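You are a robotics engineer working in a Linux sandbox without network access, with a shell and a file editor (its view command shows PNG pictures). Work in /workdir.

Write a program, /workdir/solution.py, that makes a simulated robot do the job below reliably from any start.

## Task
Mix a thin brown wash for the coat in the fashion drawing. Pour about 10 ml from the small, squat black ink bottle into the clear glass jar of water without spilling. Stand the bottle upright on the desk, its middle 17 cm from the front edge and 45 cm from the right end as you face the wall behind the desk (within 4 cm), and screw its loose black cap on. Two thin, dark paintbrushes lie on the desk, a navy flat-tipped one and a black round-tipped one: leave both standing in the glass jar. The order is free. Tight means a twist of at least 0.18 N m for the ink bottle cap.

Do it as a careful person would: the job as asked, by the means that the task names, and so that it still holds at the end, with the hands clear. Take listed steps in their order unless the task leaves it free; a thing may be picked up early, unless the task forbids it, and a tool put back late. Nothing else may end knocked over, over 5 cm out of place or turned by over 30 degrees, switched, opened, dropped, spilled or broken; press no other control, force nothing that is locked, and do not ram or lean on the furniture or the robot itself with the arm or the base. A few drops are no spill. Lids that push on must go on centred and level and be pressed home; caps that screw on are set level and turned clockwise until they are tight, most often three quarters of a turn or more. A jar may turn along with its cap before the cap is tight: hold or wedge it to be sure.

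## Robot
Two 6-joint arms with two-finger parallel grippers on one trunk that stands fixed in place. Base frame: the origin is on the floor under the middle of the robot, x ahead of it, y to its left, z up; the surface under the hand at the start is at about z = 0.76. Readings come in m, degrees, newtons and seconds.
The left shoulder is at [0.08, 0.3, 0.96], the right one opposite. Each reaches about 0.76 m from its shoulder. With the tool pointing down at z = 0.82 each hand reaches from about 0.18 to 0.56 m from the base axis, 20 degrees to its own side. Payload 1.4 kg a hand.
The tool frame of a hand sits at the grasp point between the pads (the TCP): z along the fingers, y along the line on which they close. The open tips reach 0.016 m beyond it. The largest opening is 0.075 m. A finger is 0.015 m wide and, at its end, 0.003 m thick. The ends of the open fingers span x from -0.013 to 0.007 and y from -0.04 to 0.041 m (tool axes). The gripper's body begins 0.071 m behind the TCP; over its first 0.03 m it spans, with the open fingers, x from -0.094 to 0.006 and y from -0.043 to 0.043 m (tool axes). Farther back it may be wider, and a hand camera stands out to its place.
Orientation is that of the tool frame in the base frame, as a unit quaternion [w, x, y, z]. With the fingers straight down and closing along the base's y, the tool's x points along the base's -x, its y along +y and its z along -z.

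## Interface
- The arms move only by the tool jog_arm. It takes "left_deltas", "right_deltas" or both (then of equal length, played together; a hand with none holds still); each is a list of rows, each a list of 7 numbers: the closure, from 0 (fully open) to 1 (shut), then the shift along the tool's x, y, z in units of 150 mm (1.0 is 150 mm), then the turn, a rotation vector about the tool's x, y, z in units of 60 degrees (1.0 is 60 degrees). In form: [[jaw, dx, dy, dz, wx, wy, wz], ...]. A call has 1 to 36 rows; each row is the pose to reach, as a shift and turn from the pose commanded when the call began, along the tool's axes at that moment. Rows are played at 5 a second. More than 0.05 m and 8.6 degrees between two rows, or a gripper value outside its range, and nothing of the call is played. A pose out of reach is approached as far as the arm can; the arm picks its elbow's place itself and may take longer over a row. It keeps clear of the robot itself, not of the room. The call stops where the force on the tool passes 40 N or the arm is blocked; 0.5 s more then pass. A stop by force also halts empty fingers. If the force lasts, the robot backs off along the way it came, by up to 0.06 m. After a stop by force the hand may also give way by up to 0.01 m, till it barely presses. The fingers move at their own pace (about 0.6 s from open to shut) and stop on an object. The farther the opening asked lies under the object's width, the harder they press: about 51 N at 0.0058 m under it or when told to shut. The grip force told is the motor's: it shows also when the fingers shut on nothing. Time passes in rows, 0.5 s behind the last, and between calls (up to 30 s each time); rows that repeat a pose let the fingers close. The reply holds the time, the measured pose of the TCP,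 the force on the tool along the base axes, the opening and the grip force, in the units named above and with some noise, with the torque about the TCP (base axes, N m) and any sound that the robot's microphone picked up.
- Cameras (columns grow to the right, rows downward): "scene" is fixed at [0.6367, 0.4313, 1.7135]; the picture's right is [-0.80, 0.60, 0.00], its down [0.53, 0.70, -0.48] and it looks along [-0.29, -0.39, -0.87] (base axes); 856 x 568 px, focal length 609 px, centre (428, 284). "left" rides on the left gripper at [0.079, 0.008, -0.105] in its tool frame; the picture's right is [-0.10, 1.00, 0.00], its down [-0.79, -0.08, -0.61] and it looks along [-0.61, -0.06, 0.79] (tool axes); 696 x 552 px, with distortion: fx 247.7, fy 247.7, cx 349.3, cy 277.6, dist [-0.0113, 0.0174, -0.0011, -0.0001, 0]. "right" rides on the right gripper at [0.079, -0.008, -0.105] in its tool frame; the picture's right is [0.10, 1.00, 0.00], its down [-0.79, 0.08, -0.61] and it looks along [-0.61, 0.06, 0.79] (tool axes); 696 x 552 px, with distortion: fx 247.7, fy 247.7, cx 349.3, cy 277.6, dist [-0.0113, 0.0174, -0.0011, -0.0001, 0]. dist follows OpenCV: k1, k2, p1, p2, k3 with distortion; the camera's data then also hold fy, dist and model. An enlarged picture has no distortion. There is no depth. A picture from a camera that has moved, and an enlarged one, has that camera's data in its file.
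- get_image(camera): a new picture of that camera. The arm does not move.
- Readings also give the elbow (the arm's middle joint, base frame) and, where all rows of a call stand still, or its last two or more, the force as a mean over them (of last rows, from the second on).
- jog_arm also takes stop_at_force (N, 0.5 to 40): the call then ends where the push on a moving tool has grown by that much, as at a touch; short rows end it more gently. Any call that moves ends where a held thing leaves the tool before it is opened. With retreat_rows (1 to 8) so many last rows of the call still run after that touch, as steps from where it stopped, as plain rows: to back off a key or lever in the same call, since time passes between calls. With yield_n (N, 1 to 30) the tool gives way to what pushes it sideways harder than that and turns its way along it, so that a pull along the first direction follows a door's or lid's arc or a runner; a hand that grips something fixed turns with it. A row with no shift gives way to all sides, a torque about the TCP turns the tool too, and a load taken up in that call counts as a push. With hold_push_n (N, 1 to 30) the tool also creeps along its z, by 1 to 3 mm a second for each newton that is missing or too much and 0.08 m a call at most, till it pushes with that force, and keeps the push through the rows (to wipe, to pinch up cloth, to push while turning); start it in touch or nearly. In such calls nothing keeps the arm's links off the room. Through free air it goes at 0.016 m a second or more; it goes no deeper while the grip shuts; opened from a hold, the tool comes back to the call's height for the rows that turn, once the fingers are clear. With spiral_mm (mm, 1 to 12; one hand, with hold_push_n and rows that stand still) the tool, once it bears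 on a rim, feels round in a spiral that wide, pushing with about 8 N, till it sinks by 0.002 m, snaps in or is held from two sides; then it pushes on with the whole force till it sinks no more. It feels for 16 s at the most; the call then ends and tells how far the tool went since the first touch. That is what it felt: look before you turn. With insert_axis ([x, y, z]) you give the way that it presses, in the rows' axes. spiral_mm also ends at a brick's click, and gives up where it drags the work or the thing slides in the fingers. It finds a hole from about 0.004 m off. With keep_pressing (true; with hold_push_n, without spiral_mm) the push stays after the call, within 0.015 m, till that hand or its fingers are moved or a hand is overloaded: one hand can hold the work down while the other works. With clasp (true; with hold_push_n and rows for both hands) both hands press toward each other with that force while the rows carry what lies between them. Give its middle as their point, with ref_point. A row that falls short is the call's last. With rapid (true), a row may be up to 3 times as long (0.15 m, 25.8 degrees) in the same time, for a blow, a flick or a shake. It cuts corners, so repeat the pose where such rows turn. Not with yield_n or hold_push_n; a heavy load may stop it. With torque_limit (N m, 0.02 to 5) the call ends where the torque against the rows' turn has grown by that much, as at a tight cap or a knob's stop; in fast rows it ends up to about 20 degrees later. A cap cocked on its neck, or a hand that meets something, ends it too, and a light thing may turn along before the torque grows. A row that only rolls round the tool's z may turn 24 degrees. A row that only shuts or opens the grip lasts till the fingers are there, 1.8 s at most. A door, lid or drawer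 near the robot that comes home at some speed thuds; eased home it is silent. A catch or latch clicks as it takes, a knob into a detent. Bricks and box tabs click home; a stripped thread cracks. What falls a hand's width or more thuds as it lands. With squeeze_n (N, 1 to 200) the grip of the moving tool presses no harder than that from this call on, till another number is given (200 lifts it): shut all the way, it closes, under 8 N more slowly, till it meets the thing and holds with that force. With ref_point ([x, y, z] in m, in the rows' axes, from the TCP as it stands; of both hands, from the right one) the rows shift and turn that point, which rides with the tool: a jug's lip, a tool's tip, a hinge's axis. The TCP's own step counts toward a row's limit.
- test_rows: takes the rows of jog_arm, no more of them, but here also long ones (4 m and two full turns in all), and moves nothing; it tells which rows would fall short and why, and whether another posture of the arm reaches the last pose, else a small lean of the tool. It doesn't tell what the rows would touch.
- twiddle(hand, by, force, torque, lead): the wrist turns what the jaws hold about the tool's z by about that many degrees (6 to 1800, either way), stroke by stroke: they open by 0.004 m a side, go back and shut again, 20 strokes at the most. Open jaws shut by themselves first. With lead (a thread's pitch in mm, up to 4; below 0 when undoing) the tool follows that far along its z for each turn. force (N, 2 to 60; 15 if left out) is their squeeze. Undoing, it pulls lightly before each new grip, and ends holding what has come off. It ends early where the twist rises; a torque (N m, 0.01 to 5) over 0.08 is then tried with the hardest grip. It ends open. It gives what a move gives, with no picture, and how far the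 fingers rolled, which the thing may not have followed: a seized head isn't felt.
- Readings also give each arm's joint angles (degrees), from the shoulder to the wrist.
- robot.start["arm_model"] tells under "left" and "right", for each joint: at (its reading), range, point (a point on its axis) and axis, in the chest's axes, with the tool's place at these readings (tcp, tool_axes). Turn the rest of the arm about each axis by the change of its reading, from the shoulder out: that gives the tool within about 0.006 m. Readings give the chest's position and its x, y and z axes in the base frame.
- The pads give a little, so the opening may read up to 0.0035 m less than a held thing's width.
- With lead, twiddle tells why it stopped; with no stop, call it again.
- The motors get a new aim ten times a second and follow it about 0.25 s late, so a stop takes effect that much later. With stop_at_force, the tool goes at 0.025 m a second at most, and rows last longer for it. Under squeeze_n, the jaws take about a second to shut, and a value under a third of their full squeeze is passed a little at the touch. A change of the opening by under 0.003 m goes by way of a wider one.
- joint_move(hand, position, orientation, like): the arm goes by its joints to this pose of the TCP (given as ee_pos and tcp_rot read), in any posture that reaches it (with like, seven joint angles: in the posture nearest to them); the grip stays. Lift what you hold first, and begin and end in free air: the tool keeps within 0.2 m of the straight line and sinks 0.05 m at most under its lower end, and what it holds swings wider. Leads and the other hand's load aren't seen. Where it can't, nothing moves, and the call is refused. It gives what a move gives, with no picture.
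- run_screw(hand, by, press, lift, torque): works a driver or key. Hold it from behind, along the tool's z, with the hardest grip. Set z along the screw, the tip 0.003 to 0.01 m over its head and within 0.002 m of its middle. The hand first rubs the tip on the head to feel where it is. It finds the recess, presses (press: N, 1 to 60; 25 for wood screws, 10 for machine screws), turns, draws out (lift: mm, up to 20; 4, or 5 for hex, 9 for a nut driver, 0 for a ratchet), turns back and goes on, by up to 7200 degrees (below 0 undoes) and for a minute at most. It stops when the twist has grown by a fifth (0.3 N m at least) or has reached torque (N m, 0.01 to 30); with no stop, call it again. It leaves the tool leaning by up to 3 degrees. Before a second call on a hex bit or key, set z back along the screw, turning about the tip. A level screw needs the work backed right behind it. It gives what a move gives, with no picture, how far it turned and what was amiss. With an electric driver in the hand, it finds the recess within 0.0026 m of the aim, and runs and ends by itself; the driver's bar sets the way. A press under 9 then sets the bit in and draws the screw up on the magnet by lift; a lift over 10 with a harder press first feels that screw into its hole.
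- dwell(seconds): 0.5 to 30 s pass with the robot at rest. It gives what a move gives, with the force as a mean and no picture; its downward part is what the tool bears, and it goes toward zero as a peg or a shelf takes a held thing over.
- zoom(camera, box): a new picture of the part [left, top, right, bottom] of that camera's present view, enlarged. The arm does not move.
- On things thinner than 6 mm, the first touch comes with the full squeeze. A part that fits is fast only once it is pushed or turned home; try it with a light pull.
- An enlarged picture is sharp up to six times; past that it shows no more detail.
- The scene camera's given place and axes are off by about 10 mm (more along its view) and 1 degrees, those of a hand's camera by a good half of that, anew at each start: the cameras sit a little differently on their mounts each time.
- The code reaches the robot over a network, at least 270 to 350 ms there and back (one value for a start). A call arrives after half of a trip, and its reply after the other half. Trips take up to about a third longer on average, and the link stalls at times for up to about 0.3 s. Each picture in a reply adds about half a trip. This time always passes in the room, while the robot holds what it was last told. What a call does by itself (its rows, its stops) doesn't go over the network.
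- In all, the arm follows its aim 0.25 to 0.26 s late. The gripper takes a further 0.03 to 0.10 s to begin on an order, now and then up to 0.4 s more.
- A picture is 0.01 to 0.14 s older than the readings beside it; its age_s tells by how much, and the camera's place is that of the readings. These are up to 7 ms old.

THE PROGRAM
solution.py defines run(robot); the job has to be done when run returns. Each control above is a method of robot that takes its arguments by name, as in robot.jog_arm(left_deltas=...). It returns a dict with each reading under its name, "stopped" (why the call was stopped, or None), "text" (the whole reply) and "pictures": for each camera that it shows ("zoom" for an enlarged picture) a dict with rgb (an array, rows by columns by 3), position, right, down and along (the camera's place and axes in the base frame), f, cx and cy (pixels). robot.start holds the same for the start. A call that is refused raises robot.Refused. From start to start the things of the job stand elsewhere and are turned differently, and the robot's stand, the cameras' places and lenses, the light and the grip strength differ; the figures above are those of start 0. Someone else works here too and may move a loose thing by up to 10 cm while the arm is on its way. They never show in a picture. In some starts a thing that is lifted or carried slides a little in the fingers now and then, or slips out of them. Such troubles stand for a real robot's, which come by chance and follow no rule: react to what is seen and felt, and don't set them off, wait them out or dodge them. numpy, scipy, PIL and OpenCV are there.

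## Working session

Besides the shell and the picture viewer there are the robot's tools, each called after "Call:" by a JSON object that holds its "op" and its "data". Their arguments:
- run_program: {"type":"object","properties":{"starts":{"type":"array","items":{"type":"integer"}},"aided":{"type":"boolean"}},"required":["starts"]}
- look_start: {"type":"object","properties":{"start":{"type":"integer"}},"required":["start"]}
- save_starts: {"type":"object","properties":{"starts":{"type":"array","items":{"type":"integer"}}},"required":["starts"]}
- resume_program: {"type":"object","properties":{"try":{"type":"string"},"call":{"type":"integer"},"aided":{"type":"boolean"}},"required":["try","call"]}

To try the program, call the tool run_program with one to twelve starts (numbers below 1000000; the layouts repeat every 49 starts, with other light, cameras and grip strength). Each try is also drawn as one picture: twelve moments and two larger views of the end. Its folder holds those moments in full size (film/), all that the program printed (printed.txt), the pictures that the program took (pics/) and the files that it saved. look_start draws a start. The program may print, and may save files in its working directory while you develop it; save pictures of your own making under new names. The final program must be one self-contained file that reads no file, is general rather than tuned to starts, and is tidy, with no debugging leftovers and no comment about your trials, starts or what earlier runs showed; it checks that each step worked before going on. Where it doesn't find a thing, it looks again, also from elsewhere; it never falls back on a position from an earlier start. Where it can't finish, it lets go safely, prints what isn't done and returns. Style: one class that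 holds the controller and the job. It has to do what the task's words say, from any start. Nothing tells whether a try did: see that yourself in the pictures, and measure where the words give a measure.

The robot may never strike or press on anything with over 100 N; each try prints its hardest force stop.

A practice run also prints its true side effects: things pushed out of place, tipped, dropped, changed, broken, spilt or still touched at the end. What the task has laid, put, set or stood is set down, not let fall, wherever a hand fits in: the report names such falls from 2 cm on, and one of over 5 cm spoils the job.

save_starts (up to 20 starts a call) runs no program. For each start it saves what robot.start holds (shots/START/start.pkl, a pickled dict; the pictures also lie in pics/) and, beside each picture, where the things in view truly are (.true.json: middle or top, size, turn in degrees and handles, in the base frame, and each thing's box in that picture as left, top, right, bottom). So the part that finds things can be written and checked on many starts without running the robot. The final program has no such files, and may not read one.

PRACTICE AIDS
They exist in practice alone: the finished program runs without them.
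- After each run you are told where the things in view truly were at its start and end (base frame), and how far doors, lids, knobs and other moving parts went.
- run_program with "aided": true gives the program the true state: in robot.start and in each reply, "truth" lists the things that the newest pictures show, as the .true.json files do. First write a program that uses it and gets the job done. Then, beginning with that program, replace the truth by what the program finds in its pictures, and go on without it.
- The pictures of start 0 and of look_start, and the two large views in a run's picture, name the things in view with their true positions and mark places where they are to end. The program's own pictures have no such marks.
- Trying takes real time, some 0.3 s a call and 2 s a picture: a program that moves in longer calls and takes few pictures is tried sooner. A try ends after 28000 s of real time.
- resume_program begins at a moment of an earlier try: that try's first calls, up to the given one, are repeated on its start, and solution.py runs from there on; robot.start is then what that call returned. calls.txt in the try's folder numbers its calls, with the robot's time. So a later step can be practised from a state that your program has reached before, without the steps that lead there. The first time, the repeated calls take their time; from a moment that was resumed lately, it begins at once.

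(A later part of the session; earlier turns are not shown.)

```bash
cd /workdir && ls && wc -l src/* && cat dev/build.sh && cat src/10_head.py src/20_geom.py
```

```text
__pycache__
dev
pics
runs
shots
solution.py
src
start0
view
   37 src/10_head.py
  179 src/20_geom.py
  157 src/30_vision.py
   34 src/40_find.py
  274 src/50_control.py
  197 src/60_survey.py
  878 total
#!/bin/bash
cd /workdir; cat src/[1-8]*.py ${1:-src/90_run.py} > solution.py; cat src/[1-8]*.py > dev/core.py; python3 -m py_compile solution.py && echo built
"""Mix an ink wash: pour the ink, cap the bottle and stand it at its place, stand two brushes in the jar.

The arms' readings are off by degrees, so the job begins with a survey: the hand cameras are located against
the grain of the desk as the scene camera sees it, which calibrates all cameras and both arms in one frame.
Lengths are in metres, angles in degrees, poses are 4 x 4 matrices in the base frame.
"""
from types import SimpleNamespace

import cv2
import numpy as np
from scipy import ndimage
from scipy.optimize import least_squares
from scipy.spatial.distance import cdist
from scipy.spatial.transform import Rotation

EX, EY, EZ = np.eye(3)
DESK = 0.76

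# The robot.
SIDE = {'left': 1, 'right': -1}
OTHER = {'left': 'right', 'right': 'left'}
LINKS = (((0.02, 0, 0), EY), ((0, 0, 0.264), EY), ((-0.06, 0, 0.245), EY), ((0, 0, 0.074), EX), ((0, 0, 0.1663), EZ))
JOINT_AXES = (2, 1, 1, 1, 0, 2)
TCP_OFFSET = 0.044
LIMITS = np.array([[-120, 120], [-88, 118], [20, 175], [-88, 88], [-88, 88], [-118, 118]], float)
FRICTION = np.array([0.15, 0.6, 0.43, 0.32, 0.28, 0.3])      # how far a joint rests short of its aim
SAG = np.array([0, 0.07, 0.05, 0.5, 0.3, 0])                 # unread bending per N m of gravity
PLAY = np.array([0, 0.05, 0.0, 0.12, 0.04, 0])               # unread play that gravity takes up
MASSES = ((1, (0, 0, 0.13), 1.2), (2, (-0.05, 0, 0.125), 0.8), (3, (0, 0, 0.05), 0.4), (4, (0, 0, 0.03), 0.35),
          (5, (0, 0, -0.09), 0.6))
OPEN = 0.075
TIP = 0.016
FINGER_TIPS = np.array([[0.006, -0.039, 0.0155], [0.006, 0.039, 0.0155]])
# Usual errors of an arm: joint zeros, turn and shift of its camera, turn and shift of its foot (degrees, mm).
ERROR_MEAN = np.r_[0, 0.2, -0.1, np.zeros(10), -1.0, np.zeros(4)]
ERROR_SPREAD = np.r_[1.2, 0.5, 0.5, 2, 2, 2, 0.6, 0.6, 0.6, 5, 5, 10, 0.2, 0.3, 0.2, 1, 1, 1]
SLACK = 0.14                                                 # unread play of the first joint


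# ---------------------------------------------------------------- geometry

def unit(v):
    v = np.asarray(v, float)
    return v / np.linalg.norm(v, axis=-1, keepdims=True)


def rot(axis, angle):
    """Rotation matrices about one axis, for any array of angles."""
    k = np.cross(np.eye(3), unit(axis))
    a = np.radians(np.asarray(angle, float))[..., None, None]
    return np.eye(3) + np.sin(a) * k + (1 - np.cos(a)) * (k @ k)


def turn_of(R):
    return np.degrees(Rotation.from_matrix(R).as_rotvec())


def turned(vector):
    return Rotation.from_rotvec(np.radians(vector)).as_matrix()


def pose(R=np.eye(3), p=np.zeros(3)):
    R, p = np.asarray(R, float), np.asarray(p, float)
    T = np.zeros(np.broadcast_shapes(R.shape[:-2], p.shape[:-1]) + (4, 4))
    T[..., :3, :3], T[..., :3, 3], T[..., 3, 3] = R, p, 1
    return T


def inv(T):
    Rt = np.swapaxes(T[..., :3, :3], -1, -2)
    return pose(Rt, -(Rt @ T[..., :3, 3:])[..., 0])


def apply(T, points):
    """Carries a point, or rows of points, by one pose or by many."""
    points = np.asarray(points, float)
    if points.ndim == 1:
        return T[..., :3, :3] @ points + T[..., :3, 3]
    return points @ np.swapaxes(T[..., :3, :3], -1, -2) + T[..., None, :3, 3]


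def shifted(T, step):
    return pose(p=step) @ T


def pivot(R, point):
    return pose(p=point) @ pose(R) @ pose(p=-np.asarray(point, float))


def between(A, B, n):
    """n + 1 poses from A to B, on a straight line."""
    t = np.linspace(0, 1, n + 1)[:, None]
    return pose(turned(t * turn_of(B[:3, :3] @ A[:3, :3].T)) @ A[:3, :3], A[:3, 3] + t * (B[:3, 3] - A[:3, 3]))


def leaning(heading, lean):
    """Tool axes with the fingers down, closing level, and leaning toward a heading, the camera behind them."""
    return rot(EZ, heading) @ rot(EY, 180 - np.asarray(lean, float))


def heading_of(v):
    return np.degrees(np.arctan2(v[..., 1], v[..., 0]))


def wrap(angle):
    return (angle + 180) % 360 - 180


def grid(*axes):
    return [a.ravel() for a in np.meshgrid(*axes, indexing='ij')]


def on_desk(xy, height=0.0):
    xy = np.asarray(xy, float)[..., :2]
    return np.concatenate([xy, np.full(xy.shape[:-1] + (1,), DESK + height)], -1)


# ---------------------------------------------------------------- the arms

def shoulder(hand):
    return np.array([0.06, 0.3 * SIDE[hand], 0.96])


def chain(hand, q):
    """The frames of the six joints and of the TCP."""
    q = np.asarray(q, float)
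    frames = [pose(rot(EZ, q[..., 0]), shoulder(hand))]
    for j, (offset, axis) in enumerate(LINKS):
        frames.append(frames[-1] @ pose(rot(axis, q[..., j + 1]), offset))
    return frames + [frames[-1] @ pose(p=TCP_OFFSET * EX)]


def forward(hand, q):
    return chain(hand, q)[-1]


def inverse(hand, T):
    """Joint angles, elbow up, for poses of the TCP; NaN where the arm is too short."""
    R = T[..., :3, :3]
    w = T[..., :3, 3] - TCP_OFFSET * R[..., 0] - LINKS[4][0][2] * R[..., 2] - shoulder(hand)
    q1 = heading_of(w)
    L = rot(EZ, -q1) @ R
    q5 = -np.degrees(np.arcsin(np.clip(L[..., 1, 2], -1, 1)))
    pitch = np.arctan2(L[..., 0, 2], L[..., 2, 2])
    q6 = heading_of((rot(EX, -q5) @ rot(EY, -np.degrees(pitch)) @ L)[..., 0])
    r = np.hypot(w[..., 0], w[..., 1]) - LINKS[0][0][0] - LINKS[3][0][2] * np.sin(pitch)
    h = w[..., 2] - LINKS[3][0][2] * np.cos(pitch)
    a, b = LINKS[1][0][2], np.linalg.norm(LINKS[2][0])
    c = (r * r + h * h - a * a - b * b) / (2 * a * b)
    bend = np.arccos(np.where(np.abs(c) <= 1, c, np.nan))
    q2 = np.degrees(np.arctan2(r, h) - np.arctan2(b * np.sin(bend), a + b * c))
    q3 = np.degrees(bend + np.arctan2(-LINKS[2][0][0], LINKS[2][0][2]))
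    return np.stack([q1, q2, q3, wrap(np.degrees(pitch) - q2 - q3), q5, q6], -1)


def joint_room(q):
    """Degrees left to the nearest joint end."""
    return np.nan_to_num(np.minimum(q - LIMITS[:, 0], LIMITS[:, 1] - q).min(-1), nan=-99)


def sag(hand, q):
    """The bending under the arm's own weight that the joint readings miss."""
    frames = chain(hand, q)
    torque = np.zeros(np.shape(q))
    for link, centre, mass in MASSES:
        point = apply(frames[link], centre)
        for j in range(1, link + 1):
            moment = np.cross(point - frames[j][..., :3, 3], -9.81 * mass * EZ)
            torque[..., j] += (moment * frames[j][..., :3, JOINT_AXES[j]]).sum(-1)
    return SAG * torque + PLAY * np.tanh(torque / 0.02)


def camera_mount(hand):
    along = unit([-0.6096, -0.0597 * SIDE[hand], 0.7905])
    right = np.array([-0.0975 * SIDE[hand], 0.9952, 0])
    right = unit(right - along * (along @ right))
    return pose(np.c_[right, np.cross(along, right), along], (0.0793, 0.0078 * SIDE[hand], -0.105))


def finger_points(opening):
    """Points all over the two wedge-shaped fingers, in the tool frame."""
    points = []
    for z in (0.016, 0.009, 0.0, -0.01, -0.024, -0.038, -0.054):
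        back = np.interp(z, (-0.054, -0.038, 0.016), (-0.096, -0.058, -0.007))
        thick = np.interp(z, (-0.052, -0.01, 0.016), (0.027, 0.0065, 0.003))
        for x in np.linspace(back, 0.006, 2 + int((0.006 - back) / 0.016)):
            points += [(x, s * (opening / 2 + t), z) for s in (-1, 1) for t in (0, thick)]
    return np.array(points)


def hand_balls(hand, opening):
    """The hand as balls (x, y, z, radius) in the tool frame: fingers, body, motor and camera."""
    fingers = finger_points(opening)
    balls = [(x, y, -0.077, 0.013) for x in np.linspace(-0.088, -0.003, 5) for y in np.linspace(-0.034, 0.034, 4)]
    balls += [(x, s * (opening / 2 + 0.02), -0.063, 0.01) for x in np.linspace(-0.09, 0, 5) for s in (-1, 1)]
    balls += [(-0.044, 0, z, 0.032) for z in (-0.11, -0.135, -0.16)] + [(-0.084, 0, -0.098, 0.018)]
    balls += [(x, 0.004 * SIDE[hand], -0.124, 0.009) for x in np.linspace(-0.005, 0.065, 6)]
    balls += [(0.0865, (0.008 + y) * SIDE[hand], -0.123, 0.0165) for y in (-0.005, 0.005)]
    return np.r_[np.c_[fingers, np.zeros(len(fingers))], balls]


ARM_BALLS = ((4, (-0.035, 0, 0), 0.04), (4, (-0.072, 0, 0), 0.04), (3, (0, 0, 0), 0.05), (3, (0, 0, 0.035), 0.045),
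             (2, (-0.06, 0, 0.19), 0.04), (2, (-0.06, 0, 0.14), 0.04), (2, (-0.06, 0, 0.09), 0.042),
             (2, (-0.05, 0, 0.04), 0.05), (2, (0, 0, 0), 0.055))


def post_distance(points, centre, radius, top):
    """Distance to an upright cylinder that stands on the desk."""
    out = np.hypot(points[..., 0] - centre[0], points[..., 1] - centre[1]) - radius
    up = points[..., 2] - top
    return np.hypot(np.maximum(out, 0), np.maximum(up, 0)) + np.minimum(np.maximum(out, up), 0)


def box_distance(points, low, high):
    d = np.maximum(np.asarray(low) - points, points - np.asarray(high))
    return np.linalg.norm(np.maximum(d, 0), axis=-1) + np.minimum(d.max(-1), 0)
```

```bash
cd /workdir && cat src/30_vision.py src/40_find.py
```

```text
# ---------------------------------------------------------------- pictures

def make_view(picture, T=None):
    """A picture with its lens and pose, and with its colours sorted."""
    if T is None:
        u, _, v = np.linalg.svd(np.c_[picture['right'], picture['down'], picture['along']])
        T = pose(u @ v, picture['position'])
    rgb = np.asarray(picture['rgb'])
    log = np.log(cv2.GaussianBlur(rgb.astype(np.float32), (0, 0), 0.8) + 4)
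    red, yellow = log[..., 0] - log[..., 1], log[..., 1] - log[..., 2]
    return SimpleNamespace(
        rgb=rgb, T=T, f=picture['f'], centre=np.array([picture['cx'], picture['cy']]) - 0.5,
        dist=np.asarray(picture.get('dist', np.zeros(5)), float), red=red, yellow=yellow,
        light=np.log(rgb.astype(np.float32) @ np.float32([0.35, 0.5, 0.15]) + 5),
        desk=(red > 0.1) & (red < 0.56) & (yellow > 0.54) & (log[..., 0] > 4.1),
        clear=np.ones(rgb.shape[:2], bool), hand=None)


def project(view, points):
    """Pixels of points in the base frame; far outside the picture for points that it cannot show."""
    X = (np.asarray(points, float) - view.T[:3, 3]) @ view.T[:3, :3]
    z = np.maximum(X[..., 2], 1e-4)
    x, y = X[..., 0] / z, X[..., 1] / z
    r = np.minimum(x * x + y * y, 4.0)
    k1, k2, p1, p2, _ = view.dist
    g = 1 + k1 * r + k2 * r * r
    uv = np.stack([x * g + 2 * p1 * x * y + p2 * (r + 2 * x * x), y * g + p1 * (r + 2 * y * y) + 2 * p2 * x * y], -1)
    return np.where((r < 4.0)[..., None], view.centre + view.f * uv, -9999.0)


def rays(view, uv):
    """Directions, in the camera's frame, through pixels."""
    n = (np.asarray(uv, float).reshape(-1, 1, 2) - view.centre) / view.f
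    n = cv2.undistortPoints(n, np.eye(3), view.dist).reshape(-1, 2)
    return np.c_[n, np.ones(len(n))]


def hit(T, directions, height=0.0):
    """Where a camera's rays meet a level plane."""
    d = directions @ T[:3, :3].T
    return T[:3, 3] + d * ((DESK + height - T[2, 3]) / d[:, 2])[:, None]


def sample(image, uv, outside=0.0):
    """An image's values at pixels of any shape."""
    flat = np.asarray(uv, np.float32).reshape(-1, 2)
    padded = np.zeros((-(-len(flat) // 1024) * 1024, 2), np.float32)
    padded[:len(flat)] = flat
    values = cv2.remap(np.asarray(image, np.float32), padded.reshape(-1, 1024, 2), None, cv2.INTER_LINEAR,
                       borderValue=(outside,) * 4)
    return values.reshape((-1,) + image.shape[2:])[:len(flat)].reshape(uv.shape[:-1] + image.shape[2:])


def make_plan(low, high, step):
    """A top-down grid on the desk's plane."""
    x, y = np.meshgrid(np.arange(low[0], high[0], step), np.arange(low[1], high[1], step), indexing='ij')
    return SimpleNamespace(low=np.array(low[:2], float), step=step, points=on_desk(np.stack([x, y], -1)))


def footprint(view, points):
    """The size of a pixel on the desk."""
    d = points - view.T[:3, 3]
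    far = np.linalg.norm(d, axis=-1)
    return far / view.f * np.maximum(d @ view.T[:3, 2] / far, 0) ** 1.5 / np.sqrt(np.abs(d[..., 2]) / far)


def blur_within(image, mask, sigma):
    mask = mask.astype(np.float32)
    return cv2.GaussianBlur(image * mask, (0, 0), sigma) / np.maximum(cv2.GaussianBlur(mask, (0, 0), sigma), 1e-4)


def grain(view, plan):
    """The fine pattern of the bare desk from above, and where the view shows it."""
    uv = project(view, plan.points)
    bare = cv2.erode((view.desk & view.clear).astype(np.uint8), np.ones((5, 5), np.uint8))
    mask = (sample(bare, uv) > 0.99) & (footprint(view, plan.points) < 0.003)
    light = sample(view.light, uv)
    pattern = blur_within(light, mask, 0.0012 / plan.step) - blur_within(light, mask, 0.005 / plan.step)
    return np.clip(pattern, -0.025, 0.025) * mask, mask


def match_patches(pattern, mask, reference, half, reach, stride):
    """Pairs of cells at which patches of one pattern recur in another."""
    pairs = []
    filled = cv2.blur(mask.astype(np.float32), (2 * half + 1,) * 2)
    for i, j in zip(*grid(np.arange(half, mask.shape[0] - half, stride), np.arange(half, mask.shape[1] - half, stride))):
        if filled[i, j] < 0.7:
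            continue
        i0, j0 = max(i - half - reach, 0), max(j - half - reach, 0)
        window = reference[i0:i + half + reach + 1, j0:j + half + reach + 1]
        if np.count_nonzero(window) < 0.3 * window.size:
            continue
        r = cv2.matchTemplate(window + 1e-4, pattern[i - half:i + half + 1, j - half:j + half + 1], cv2.TM_CCORR_NORMED)
        a, b = np.unravel_index(r.argmax(), r.shape)
        if r[a, b] > 0.3 and 0 < a < r.shape[0] - 1 and 0 < b < r.shape[1] - 1:
            da = (r[a - 1, b] - r[a + 1, b]) / (2 * (r[a - 1, b] - 2 * r[a, b] + r[a + 1, b]) - 1e-9)
            db = (r[a, b - 1] - r[a, b + 1]) / (2 * (r[a, b - 1] - 2 * r[a, b] + r[a, b + 1]) - 1e-9)
            pairs.append((i, j, i0 + half + a + da, j0 + half + b + db))
    return np.array(pairs).reshape(-1, 4)


def nudged(T, x):
    """A pose turned about its own origin by x[:3] degrees and shifted by x[3:] millimetres."""
    return pose(turned(x[:3]) @ T[:3, :3], T[:3, 3] + np.asarray(x[3:]) / 1000)


def fit_camera(T, directions, points):
    """The camera pose near T whose rays meet the desk at the points, the misses in mm, and the fit's sharpness."""
    for _ in range(4):
        trials = np.array([(hit(nudged(T, x), directions) - points)[:, :2].ravel() * 1000
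                           for x in np.r_[np.zeros((1, 6)), 0.01 * np.eye(6)]])
        weight = 1 / np.sqrt(1 + (trials[0] / max(2 * np.median(np.abs(trials[0])), 0.4)) ** 2)
        J = (trials[1:] - trials[0]).T / 0.01 * weight[:, None]
        T = nudged(T, -np.linalg.solve(J.T @ J + 1e-3 * np.eye(6), J.T @ (trials[0] * weight)))
    return T, (hit(T, directions) - points)[:, :2].ravel() * 1000, J.T @ J


def locate(view, plan, reference, rough):
    """Moves a view to the pose at which it matches the desk's grain; gives the matches, or None."""
    begun = view.T
    stages = ((22, 75, 30, 0.005),) * rough + ((20, 14, 20, 0.002), (16, 4, 14, 0.0012))
    for half, reach, stride, tolerance in stages:
        pairs = match_patches(*grain(view, plan), reference, half, reach, stride)
        seen, true = plan.low + pairs[:, :2] * plan.step, plan.low + pairs[:, 2:] * plan.step
        good = cv2.findHomography(seen, true, cv2.RANSAC, tolerance, maxIters=4000)[1] if len(pairs) >= 10 else None
        if good is None or good.sum() < 9:
            view.T = begun
            return None
        good = good.ravel() > 0
        directions, points = (on_desk(seen[good]) - view.T[:3, 3]) @ view.T[:3, :3], on_desk(true[good])
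        view.T, _, sharpness = fit_camera(view.T, directions, points)
    if len(points) < 30:
        view.T = begun
        return None
    keep = np.linspace(0, len(points) - 1, min(len(points), 150)).astype(int)
    spread = np.sqrt(np.diag(np.linalg.inv(sharpness + 1e-3 * np.eye(6)))) * 0.8
    return SimpleNamespace(directions=directions[keep], points=points[keep], spread=spread)


def finger_tips(views, hand):
    """Rays to the tips of the open fingers, which stay dark while the desk passes behind them."""
    view = SimpleNamespace(**{**vars(views[0]), 'T': camera_mount(hand)})
    light = np.percentile([v.light - np.median(v.light[v.desk]) for v in views], 75, axis=0)
    light = cv2.resize(np.exp(light).astype(np.float32), None, fx=4, fy=4, interpolation=cv2.INTER_CUBIC)
    tips = []
    for u, v in project(view, FINGER_TIPS):
        left, top = int(4 * (u - 45)), int(4 * (v - 45))
        part = light[top:top + 400, left:left + 360]
        dark = part < (np.percentile(part, 3) + np.median(part[:40])) / 2
        labels, count = ndimage.label(dark)
        sizes = ndimage.sum(dark, labels, np.arange(1, count + 1))
        rows, columns = np.nonzero(labels == 1 + np.argmax(sizes))
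        near = rows <= rows.min() + 4
        tips.append(((left + columns[near].mean() + 0.5) / 4 - 0.5, (top + rows.min()) / 4 - 0.5))
    return rays(view, tips)


# ---------------------------------------------------------------- finding things

def find_desk(views):
    """The desk's frame (front right corner, x toward the wall, y to the left), and whether the right end was seen."""
    plan = make_plan((-0.5, -1.3), (1.5, 1.0), 0.005)
    bare, shown = np.zeros(plan.points.shape[:2]), np.zeros(plan.points.shape[:2])
    for view in views:
        uv = project(view, plan.points)
        weight = (footprint(view, plan.points) < 0.008) / (footprint(view, plan.points) + 0.002)
        bare += weight * sample(view.desk, uv)
        shown += weight * sample(view.clear & (view.desk | (view.light > np.median(view.light[view.desk]) - 0.8)), uv)
    desk = ndimage.binary_opening(bare > np.maximum(0.5 * shown, 1), iterations=3)
    labels, count = ndimage.label(desk)
    desk = np.isin(labels, 1 + np.nonzero(ndimage.sum(desk, labels, np.arange(1, count + 1)) > 200)[0])
    beyond = (shown > 1) & (bare < 0.2 * shown)
    rim = plan.points[ndimage.binary_dilation(beyond, iterations=2) & desk & ~ndimage.binary_erosion(desk)][:, :2]
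    inside = plan.points[desk][::3, :2]
    if len(inside) < 500:
        raise RuntimeError('the desk is not in view')

    def edge(normal):
        offset = np.percentile(inside @ normal, 0.3)
        along = rim @ normal
        on = np.abs(along - offset) < 0.008
        return on.sum(), np.median(along[on]) - plan.step / 2 if on.any() else offset, rim[on]

    angle = max(np.arange(-62, 62, 0.5), key=lambda a: edge(rot(EZ, a)[:2, 0])[0] + 0.5 * edge(rot(EZ, a)[:2, 1])[0])
    front = edge(rot(EZ, angle)[:2, 0])[2] @ rot(EZ, angle)[:2, :2]
    angle -= np.degrees(np.polyfit(front[:, 1], front[:, 0], 1)[0])
    R = rot(EZ, angle)
    support, right, _ = edge(R[:2, 1])
    return pose(R, R @ (edge(R[:2, 0])[1], right, 0)), support > 20
```

```bash
cd /workdir && cat src/50_control.py src/60_survey.py
```

```text
class InkWash:
    """The controller and the job."""

    def __init__(self, robot):
        self.robot = robot
        self.now = robot.start
        self.errors = {hand: ERROR_MEAN.copy() for hand in SIDE}
        self.aim = {hand: self.joints(hand) for hand in SIDE}    # the commanded joint angles
        self.adrift = {hand: True for hand in SIDE}          # whether they are only guessed
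        self.lead = {hand: np.zeros(6) for hand in SIDE}     # how far the aim runs ahead against friction
        self.slack = {hand: 0.0 for hand in SIDE}
        self.jaw = {hand: OPEN for hand in SIDE}
        self.load = {hand: np.zeros((0, 4)) for hand in SIDE}    # what a hand carries, as balls
        self.random = np.random.default_rng(0)
        self.scene = make_view(robot.start['pictures']['scene']).T
        self.plan = make_plan((0.1, -0.66), (0.88, 0.66), 0.001)
        self.reference = None
        self.fixes = []                                      # hand pictures that were located on the desk
        self.tips = {}
        self.desk = None
        self.posts = {}                                      # upright obstacles: centre, radius, top
        self.floor = DESK + 0.13                             # nothing goes lower until the desk is known

    # ------------------------------------------------------------ where the arms are

    def call(self, name, **arguments):
        reply = getattr(self.robot, name)(**arguments)
        if 'left_ee_pos' in reply:
            self.now = reply
        return reply

    def joints(self, hand):
        """The joint readings, sharpened with the finer reading of the TCP."""
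        j, s = self.now[hand + '_joint angles'], SIDE[hand]
        q = np.array([-s * j[0], j[1], j[3], j[4], -s * (j[5] - 90), -s * j[6]])
        p = forward(hand, q + np.r_[np.zeros((1, 6)), 0.01 * np.eye(6)])[:, :3, 3]
        J = (p[1:] - p[0]).T / 0.01
        return q + J.T @ np.linalg.solve(J @ J.T + 0.003 ** 2 * np.eye(3), self.now[hand + '_ee_pos'] - p[0])

    def opening(self, hand):
        return self.now[hand + '_opening']

    @staticmethod
    def foot(hand, errors):
        return pose(p=errors[15:] / 1000) @ pivot(turned(errors[12:15]), shoulder(hand))

    def true_chain(self, hand, q, errors=None, slack=None):
        errors = self.errors[hand] if errors is None else errors
        slack = self.slack[hand] if slack is None else slack
        q = q + errors[:6] + sag(hand, q) + np.multiply.outer(slack, np.eye(6)[0])
        foot = self.foot(hand, errors)
        return [foot @ frame for frame in chain(hand, q)]

    def tcp(self, hand):
        return self.true_chain(hand, self.joints(hand))[-1]

    def mount(self, hand, errors=None):
        errors = self.errors[hand] if errors is None else errors
        return camera_mount(hand) @ pose(turned(errors[6:9]), errors[9:12] / 1000)

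    def solve(self, hand, T):
        """The joint readings at which the TCP truly is at T."""
        q = inverse(hand, inv(self.foot(hand, self.errors[hand])) @ T)
        return q - self.errors[hand][:6] - sag(hand, q) - self.slack[hand] * np.eye(6)[0]

    # ------------------------------------------------------------ free room

    def balls(self, hand, q, opening=None, loaded=True):
        """Centres and radii of balls that cover an arm, its hand and its load."""
        frames = self.true_chain(hand, q)
        own = hand_balls(hand, self.opening(hand) if opening is None else opening)
        own = np.r_[own, self.load[hand]] if loaded else own
        arm = np.stack([apply(frames[link], centre) for link, centre, _ in ARM_BALLS], -2)
        return (np.concatenate([apply(frames[-1], own[:, :3]), arm], -2),
                np.r_[own[:, 3], [radius for _, _, radius in ARM_BALLS]])

    def room(self, hand, q, opening=None, ignore=(), loaded=True, other=None):
        """The least distance from an arm to anything, for each set of joint angles; 'desk', 'other' and the
        names of posts may be ignored."""
        q = np.atleast_2d(q)
        result = np.full(len(q), -1.0)
        others, other_radii = self.balls(OTHER[hand], self.joints(OTHER[hand]) if other is None else other)
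        for chunk in np.array_split(np.nonzero(joint_room(q) > 0)[0], 1 + len(q) // 400):
            if not len(chunk):
                continue
            p, radius = self.balls(hand, q[chunk], opening, loaded)
            d = np.minimum(box_distance(p, (-0.11, -0.41, 0.82), (0.125, 0.41, 0.9)) - 0.01,
                           post_distance(p, (0, 0), 0.04, 2.0))
            d = np.minimum(d, post_distance(p, (0, 0), 0.1, 0.9))
            if 'desk' not in ignore:
                d = np.minimum(d, p[..., 2] - self.floor)
            if self.desk is not None:
                local = apply(inv(self.desk), p)
                d = np.minimum(d, box_distance(local, (0.24, -2, 1.215), (2, 3, 3)))
                d = np.minimum(d, box_distance(local, (0.52, -2, 0), (2, 3, DESK + 0.11)))
                d = np.minimum(d, box_distance(local, (0.64, -2, 0), (2, 3, 3)))
                d = np.minimum(d, box_distance(local, (0.1, -2, 0), (2, -0.03, DESK + 0.12)))
            for name, (centre, post_radius, top) in self.posts.items():
                if name not in ignore:
                    d = np.minimum(d, post_distance(p, centre, post_radius, top))
            d = (d - radius).min(-1)
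            if 'other' not in ignore:
                close = np.nonzero(box_distance(p, others.min(0), others.max(0)).min(-1) < 0.13)[0]
                for k in close:
                    gaps = cdist(p[k], others) - radius[:, None] - other_radii
                    d[k] = min(d[k], gaps.min() - 0.005)
            result[chunk] = d
        return result

    @staticmethod
    def joint_line(a, b):
        return np.linspace(a, b, 2 + int(np.abs(b - a).max() / 1.5))

    def line(self, hand, A, B):
        steps = max(np.linalg.norm(B[:3, 3] - A[:3, 3]) / 0.005, np.linalg.norm(turn_of(B[:3, :3] @ A[:3, :3].T)) / 2)
        return self.solve(hand, between(A, B, 1 + int(steps)))

    def passable(self, hand, path, margin, ignore=()):
        """Whether a path keeps the margin; near its ends it may come as close as they are."""
        if joint_room(path).min() <= 0 or np.abs(np.diff(path, axis=0)).max() > 12:
            return False
        room = self.room(hand, path, ignore=ignore)
        run = np.r_[0, np.cumsum(np.linalg.norm(np.diff(forward(hand, path)[:, :3, 3], axis=0), axis=1))]
        need = np.minimum(room[0] + 0.15 * run, room[-1] + 0.15 * (run[-1] - run)) - 0.002
        return bool(np.all(room >= np.minimum(margin, need)))

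    def route(self, hand, goal, level=False, margin=0.025):
        """A free path to the goal's joint angles. A level one turns the load only about the vertical."""
        begin = self.joints(hand)
        A, B = self.true_chain(hand, begin)[-1], self.true_chain(hand, goal)[-1]

        def join(stops):
            if level:
                poses = self.true_chain(hand, np.array(stops))[-1]
                return np.concatenate([self.line(hand, a, b) for a, b in zip(poses, poses[1:])])
            return np.concatenate([self.joint_line(a, b) for a, b in zip(stops, stops[1:])])

        def raised(T, q, height, inward):
            to_foot = unit((shoulder(hand) - T[:3, 3]) * (1, 1, 0))
            up = self.solve(hand, shifted(T, max(height - T[2, 3], 0) * EZ + inward * to_foot))
            return up if joint_room(up) > 0 else q

        def options():
            yield []
            for height in DESK + np.array([0.08, 0.12, 0.16, 0.2, 0.25]):
                for inward in (0, 0.04):
                    yield [raised(A, begin, height, inward), raised(B, goal, height, inward)]
            for _ in range(250):
                height, inward = DESK + self.random.uniform(0.03, 0.24, 2), self.random.uniform(0, 0.08, 2)
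                first, last = raised(A, begin, height[0], inward[0]), raised(B, goal, height[1], inward[1])
                if level:
                    middle = between(*self.true_chain(hand, np.array([first, last]))[-1], 2)[1]
                    middle = self.solve(hand, shifted(middle, self.random.normal(0, (0.08, 0.08, 0.03))))
                else:
                    middle = (first + last) / 2 + self.random.normal(0, (15, 15, 15, 25, 20, 30))
                if joint_room(middle) > 0:
                    yield [first, middle, last]

        for need in (margin, margin / 2):
            for stops in options():
                path = join([begin, *stops, goal])
                if self.passable(hand, path, need):
                    return path
        return None

    # ------------------------------------------------------------ moving

    def send(self, hand, aims, jaws=None, **options):
        """Plays commanded joint angles as rows."""
        steps = inv(forward(hand, self.aim[hand])) @ forward(hand, np.array(aims))
        jaws = np.full(len(steps), self.jaw[hand]) if jaws is None else jaws
        rows = np.c_[1 - np.clip(jaws, 0, OPEN) / OPEN, steps[:, :3, 3] / 0.15, turn_of(steps[:, :3, :3]) / 60]
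        before = self.joints(hand)
        reply = self.call('jog_arm', **{hand + '_deltas': rows.tolist()}, **options)
        self.jaw[hand], self.aim[hand] = jaws[-1], np.array(aims[-1])
        self.lead[hand] = self.aim[hand] - self.joints(hand)
        passed = np.r_[before[0], np.array(aims)[2:-4, 0], self.joints(hand)[0]]
        for step in np.diff(passed):
            self.slack[hand] = float(np.clip(self.slack[hand] - step, -SLACK, SLACK))
        if reply['stopped'] or np.abs(self.lead[hand]).max() > 4:
            self.aim[hand] = self.joints(hand)
            self.lead[hand] = np.zeros(6)
            self.adrift[hand] = True
        return reply

    def anchor(self, hand):
        """Makes the commanded pose known again, by commanding the present one outright."""
        q = self.joints(hand)
        T = forward(hand, q)
        x, y, z, w = Rotation.from_matrix(T[:3, :3]).as_quat()
        try:
            self.call('joint_move', hand=hand, position=T[:3, 3].tolist(), orientation=[w, x, y, z])
        except self.robot.Refused:
            return
        self.aim[hand], self.lead[hand], self.adrift[hand] = q, q - self.joints(hand), False

    def follow(self, hand, path, speed=1.0, **options):
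        """Runs along a path of joint angles, easing in and out and leading each joint by its friction."""
        T = forward(hand, path)
        run = np.maximum(np.linalg.norm(np.diff(T[:, :3, 3], axis=0), axis=1) / 0.032,
                         np.linalg.norm(turn_of(T[1:, :3, :3] @ inv(T[:-1])[:, :3, :3]), axis=1) / 6.5)
        run = np.r_[0, np.cumsum(np.maximum(run, np.abs(np.diff(path, axis=0)).max(1) / 8) + 1e-6)] / speed
        count = int(np.ceil(run[-1])) + 2
        pace = np.minimum(np.minimum(np.arange(1, count + 1), np.arange(count, 0, -1)) / 2.0, 1)
        marks = np.cumsum(pace) / pace.sum() * run[-1]
        stops = np.stack([np.interp(marks, run, path[:, j]) for j in range(6)], -1)
        lead, last, aims = self.lead[hand].copy(), path[0].copy(), []
        for q in stops:
            moved = np.abs(q - last) > 0.08
            way = np.sign(q - last)
            kept = np.clip(lead * way, 0.5 * FRICTION, 1.3 * FRICTION)
            lead = np.where(moved, way * np.where(lead * way > 0, kept, 0.75 * FRICTION), lead)
            last = np.where(moved, q, last)
            aims.append(np.clip(q + lead, LIMITS[:, 0] - 3, LIMITS[:, 1]))
        for part in np.array_split(np.array(aims), 1 + (len(aims) - 1) // 36):
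            reply = self.send(hand, part, **options)
            if reply['stopped']:
                return reply['stopped']
        return None

    def settle(self, hand, T, tolerance=0.0008, point=np.zeros(3)):
        """Creeps against the joints' friction till a point of the tool is where the pose T has it."""
        for _ in range(7):
            q = self.joints(hand)
            true = self.true_chain(hand, q + np.r_[np.zeros((1, 6)), 0.01 * np.eye(6)])[-1]
            miss = apply(T, point) - apply(true[0], point)
            twist = turn_of(T[:3, :3] @ true[0, :3, :3].T)
            if np.linalg.norm(miss) < tolerance and np.linalg.norm(twist) < 1000 * tolerance:
                break
            J = np.c_[(apply(true[1:], point) - apply(true[0], point)) * 1000,
                      turn_of(true[1:, :3, :3] @ true[0, :3, :3].T) * 0.7].T / 0.01
            lead = self.lead[hand]
            cost = np.full(6, 0.3)
            for _ in range(3):
                step = np.linalg.solve(J.T @ J + np.diag(cost), J.T @ np.r_[miss * 1000, twist * 0.7])
                cost = np.where(step * lead < 0, np.maximum(cost, 2.5), cost)
            way = np.sign(step)
            lead = np.where(np.abs(step) > 0.04, way * np.maximum(lead * way + 0.03, 0.7 * FRICTION) + step, lead)
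            lead = np.clip(lead, -1.5 - 2 * FRICTION, 1.5 + 2 * FRICTION)
            if self.send(hand, [np.clip(q + lead, LIMITS[:, 0] - 3, LIMITS[:, 1])])['stopped']:
                break
        return np.linalg.norm(apply(T, point) - apply(self.tcp(hand), point))

    def travel(self, hand, goal, level=False, speed=1.0, margin=0.025):
        """Goes through free room to joint angles or to a pose."""
        goal = self.solve(hand, goal) if np.ndim(goal) == 2 else goal
        if self.adrift[hand]:
            self.anchor(hand)
        path = self.route(hand, goal, level, margin) if joint_room(goal) > 0 else None
        if path is None:
            raise RuntimeError(f'the {hand} hand finds no free way')
        stopped = self.follow(hand, path, speed)
        if stopped:
            raise RuntimeError(f'the {hand} hand was stopped: {stopped}')

    def slide(self, hand, T, speed=0.4, tolerance=None, point=np.zeros(3), **options):
        """Goes straight to a pose nearby; tells why it was stopped, if it was."""
        path = self.line(hand, self.tcp(hand), T)
        if np.isnan(path).any():
            goal = self.solve(hand, T)
            if np.isnan(goal).any():
                raise RuntimeError(f'the {hand} hand cannot reach that far')
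            path = self.joint_line(self.joints(hand), goal)
        stopped = self.follow(hand, np.clip(path, LIMITS[:, 0] - 3, LIMITS[:, 1]), speed, **options)
        if tolerance and not stopped:
            self.settle(hand, T, tolerance, point)
        return stopped

    def grip(self, hand, opening, force=200, rows=3):
        """Opens or shuts the fingers where they are; gives the opening reached."""
        self.send(hand, [self.aim[hand]] * rows, np.full(rows, opening), squeeze_n=force)
        return self.opening(hand)

    # ------------------------------------------------------------ looking

    def mask_arms(self, view, hands=SIDE):
        """Marks the pixels that the arms may cover."""
        covered = np.zeros(view.clear.shape, np.uint8)
        for hand in hands:
            centres, radii = self.balls(hand, self.joints(hand))
            depths = (centres - view.T[:3, 3]) @ view.T[:3, 2]
            for uv, radius, depth in zip(project(view, centres), radii, depths):
                if depth > 0.02 and uv[0] > -9000:
                    size = int(view.f * (radius + 0.012) / depth * 1.15)
                    cv2.circle(covered, (int(uv[0]), int(uv[1])), size, 1, -1)
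        view.clear &= covered == 0

    def mask_own_hand(self, view, hand):
        """Marks the pixels that the camera's own gripper covers."""
        local = SimpleNamespace(**{**vars(view), 'T': self.mount(hand)})
        fingers = finger_points(self.opening(hand))
        body = np.stack(grid((-0.1, -0.04, 0.008), (-0.07, 0, 0.07), (-0.06, -0.09, -0.105)), -1)
        covered = np.zeros(view.clear.shape, np.uint8)
        for part in (fingers[fingers[:, 1] < 0], fingers[fingers[:, 1] > 0], body):
            uv = project(local, part) if len(part) else np.zeros((0, 2))
            if np.any(uv[:, 0] > -9000):
                cv2.fillConvexPoly(covered, cv2.convexHull(uv[uv[:, 0] > -9000].astype(np.int32)), 1)
        size = 2 * int(view.f / 90) + 1
        view.clear &= cv2.dilate(covered, np.ones((size, size), np.uint8)) == 0

    def zoom(self, camera, T, points, least):
        """An enlarged picture around points, at least so many pixels of the whole view wide."""
        whole = make_view(self.robot.start['pictures'][camera], T)
        uv = project(whole, np.atleast_2d(points))
        uv = uv[uv[:, 0] > -9000]
        size = np.array(whole.rgb.shape[1::-1])
        if not len(uv):
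            return None
        low, high = np.clip(uv.min(0), 0, size), np.clip(uv.max(0), 0, size)
        if np.any(uv.max(0) < 8) or np.any(uv.min(0) > size - 8):
            return None
        half = size / 2 * min(max(((high - low) / size).max(), least / size[0]), 1)
        middle = np.clip((low + high) / 2, half, size - half)
        box = [int(v) for v in np.r_[middle - half, middle + half]]
        view = make_view(self.call('zoom', camera=camera, box=box)['pictures']['zoom'], T)
        view.hand = camera if camera in SIDE else None
        self.mask_arms(view, [hand for hand in SIDE if hand != camera])
        if view.hand:
            self.mask_own_hand(view, camera)
        return view

    def look(self, hand, fix=True, rough=False):
        """A picture of a hand's camera. Where it shows enough of the desk, it adds to the arm's calibration."""
        picture = self.call('get_image', camera=hand)['pictures'][hand]
        view = make_view(picture, self.tcp(hand) @ self.mount(hand))
        view.hand, view.q, view.slack = hand, self.joints(hand), self.slack[hand]
        self.mask_arms(view, [OTHER[hand]])
        self.mask_own_hand(view, hand)
        view.match = locate(view, self.plan, self.reference, rough) if fix else None
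        if view.match is not None:
            self.fixes.append(view)
            if not rough:
                self.fit_arms()
        return view

    def scene_tiles(self):
        """The desk within reach, as enlarged pictures of the scene camera."""
        tiles = []
        for x, y in zip(*grid((0.3, 0.66), (-0.42, 0.0, 0.42))):
            corners = on_desk(np.stack(grid((x - 0.19, x + 0.19), (y - 0.22, y + 0.22)), -1))
            tiles.append(self.zoom('scene', self.scene, corners, 140))
        return [tile for tile in tiles if tile is not None]

    def draw_reference(self, tiles):
        total, count = 0, 0
        for tile in tiles:
            tile.T = self.scene
            pattern, mask = grain(tile, self.plan)
            total, count = total + pattern, count + mask
        self.reference = (total / np.maximum(count, 1)).astype(np.float32)

    # ------------------------------------------------------------ calibration

    def arm_misfit(self, hand, errors, views, carry=lambda T: T):
        """How far an arm with these errors is from explaining its pictures, in standard deviations."""
        misfit = [(errors - ERROR_MEAN) / ERROR_SPREAD]
        mount = self.mount(hand, errors)
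        if views:
            q, slack = np.array([v.q for v in views]), np.array([v.slack for v in views])
            model = self.true_chain(hand, q, errors, slack)[-1] @ mount
            seen = carry(np.array([v.T for v in views]))
            off = np.c_[turn_of(seen[:, :3, :3] @ inv(model)[:, :3, :3]), (seen - model)[:, :3, 3] * 1000]
            misfit.append((off / np.hypot([v.match.spread for v in views], (0.08,) * 3 + (0.35,) * 3)).ravel())
        if hand in self.tips:
            tips = apply(inv(mount), FINGER_TIPS)
            misfit.append((tips / tips[:, 2:] - self.tips[hand])[:, :2].ravel() / 0.003)
        return np.concatenate(misfit)

    def fit_arms(self):
        for hand in SIDE:
            views = [view for view in self.fixes if view.hand == hand]
            self.errors[hand] = least_squares(lambda errors: self.arm_misfit(hand, errors, views), self.errors[hand],
                                              loss='soft_l1', f_scale=2, x_scale=ERROR_SPREAD, max_nfev=8).x

    def calibrate(self):
        """Finds the scene camera's true pose and the errors of both arms from the located pictures."""
        seen = [(view.match.points - self.scene[:3, 3]) @ self.scene[:3, :3] for view in self.fixes]

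        def refit(tilt):
            scene = nudged(self.scene, np.r_[tilt, 0, 0, 0, 0])
            return scene, [fit_camera(v.T, v.match.directions, hit(scene, s)) for v, s in zip(self.fixes, seen)]

        tilt = least_squares(lambda t: np.concatenate([fit[1] for fit in refit(t - 1)[1]] + [(t - 1) * 0.3]),
                             np.ones(2), loss='soft_l1', f_scale=0.4, diff_step=0.02, max_nfev=8).x - 1
        self.scene, fits = refit(tilt)
        for view, fit in zip(self.fixes, fits):
            view.T = fit[0]
        centre = on_desk(self.scene[:3, 3])

        def carried(x, T):
            R = rot(EZ, x[2])
            return pose(R @ T[..., :3, :3],
                        centre + (1 + x[3] / 1000) * (T[..., :3, 3] - centre) @ R.T + np.r_[x[:2], 0] / 1000)

        def misfit(x):
            return np.concatenate([x[:4] / (12, 12, 1.2, 20)] + [
                self.arm_misfit(hand, errors, [v for v in self.fixes if v.hand == hand], lambda T: carried(x, T))
                for hand, errors in zip(SIDE, np.split(x[4:], 2))])

        x = least_squares(misfit, np.r_[np.zeros(4), ERROR_MEAN, ERROR_MEAN], max_nfev=15).x
        x = least_squares(misfit, x, loss='soft_l1', f_scale=2, max_nfev=15).x
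        self.errors = dict(zip(SIDE, np.split(x[4:], 2)))
        self.scene = carried(x, self.scene)
        for view in self.fixes:
            view.T = carried(x, view.T)

    def park(self, hand):
        """Draws an arm back to its own side, out of the cameras' way."""
        self.travel(hand, np.array([SIDE[hand] * 58, -5, 112, 38, 0, 0.0]))

    def survey_postures(self, hand, count):
        """Varied postures from which a hand's camera sees much of the desk's grain."""
        n = 2500
        place = np.c_[self.random.uniform((0.22, -0.6), (0.68, 0.6), (n, 2)), self.random.uniform(0.92, 1.0, n)]
        heading = heading_of(place - shoulder(hand)) + self.random.uniform(-90, 90, n)
        R = leaning(heading, self.random.uniform(0, 60, n)) @ rot(EZ, self.random.uniform(-180, 180, n))
        q = self.solve(hand, pose(R, place))
        q = q[(joint_room(q) > 6) & (q[:, 2] > 45)]
        q = q[self.room(hand, q) > 0.03]
        known = ndimage.uniform_filter((self.reference != 0).astype(np.float32), 31)
        through = np.c_[np.stack(grid(np.linspace(-1.1, 1.1, 9), np.linspace(-1.0, -0.15, 5)), -1), np.ones(45)]
        share = []
        for T in self.true_chain(hand, q)[-1] @ self.mount(hand):
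            points = hit(T, through)
            near = ((through @ T[:3, :3].T)[:, 2] < 0) & (np.linalg.norm(points - T[:3, 3], axis=1) < 0.5)
            share.append(np.mean(near * sample(known, ((points[:, :2] - self.plan.low) / self.plan.step)[:, ::-1])))
        share = np.array(share)
        if not len(q):
            return []
        q = q[share >= min(0.45, np.sort(share)[::-1][:40][-1])]
        scale = np.array([18, 18, 25, 25, 18, 55])
        chosen = [np.argmin(np.linalg.norm((q - np.median(q, 0)) / scale, axis=1))]
        while len(chosen) < min(count, len(q)):
            chosen.append(np.argmax(cdist(q / scale, q[chosen] / scale).min(1)))
        left, order = list(q[chosen]), [self.joints(hand)]
        while left:
            order.append(left.pop(int(np.argmin([np.abs(p - order[-1]).max() for p in left]))))
        return order[1:]

    def survey(self):
        """Finds the desk, calibrates the cameras and the arms, and gives the pictures taken."""
        first = make_view(self.robot.start['pictures']['scene'])
        self.desk = find_desk([first])[0]
        for hand in SIDE:
            self.anchor(hand)
            self.slide(hand, shifted(self.tcp(hand), 0.035 * EZ), speed=0.6)
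            self.park(hand)
        whole = make_view(self.call('get_image', camera='scene')['pictures']['scene'], self.scene)
        self.desk = find_desk([first, whole])[0]
        tiles = self.scene_tiles()
        self.draw_reference(tiles)
        views = []
        for hand in SIDE:
            for count in (7, 6):
                for q in self.survey_postures(hand, count):
                    path = self.route(hand, q)
                    if path is not None and not self.follow(hand, path):
                        self.call('dwell', seconds=0.5)
                        views.append(self.look(hand, rough=True))
                if sum(view.hand == hand for view in self.fixes) >= 5:
                    break
            else:
                raise RuntimeError(f'the {hand} camera does not recognise the desk')
            self.tips[hand] = finger_tips([view for view in self.fixes if view.hand == hand], hand)
            self.park(hand)
        self.calibrate()
        self.draw_reference(tiles)
        whole.T = self.scene
        return whole, tiles, [view for view in views if view.match is not None]
```

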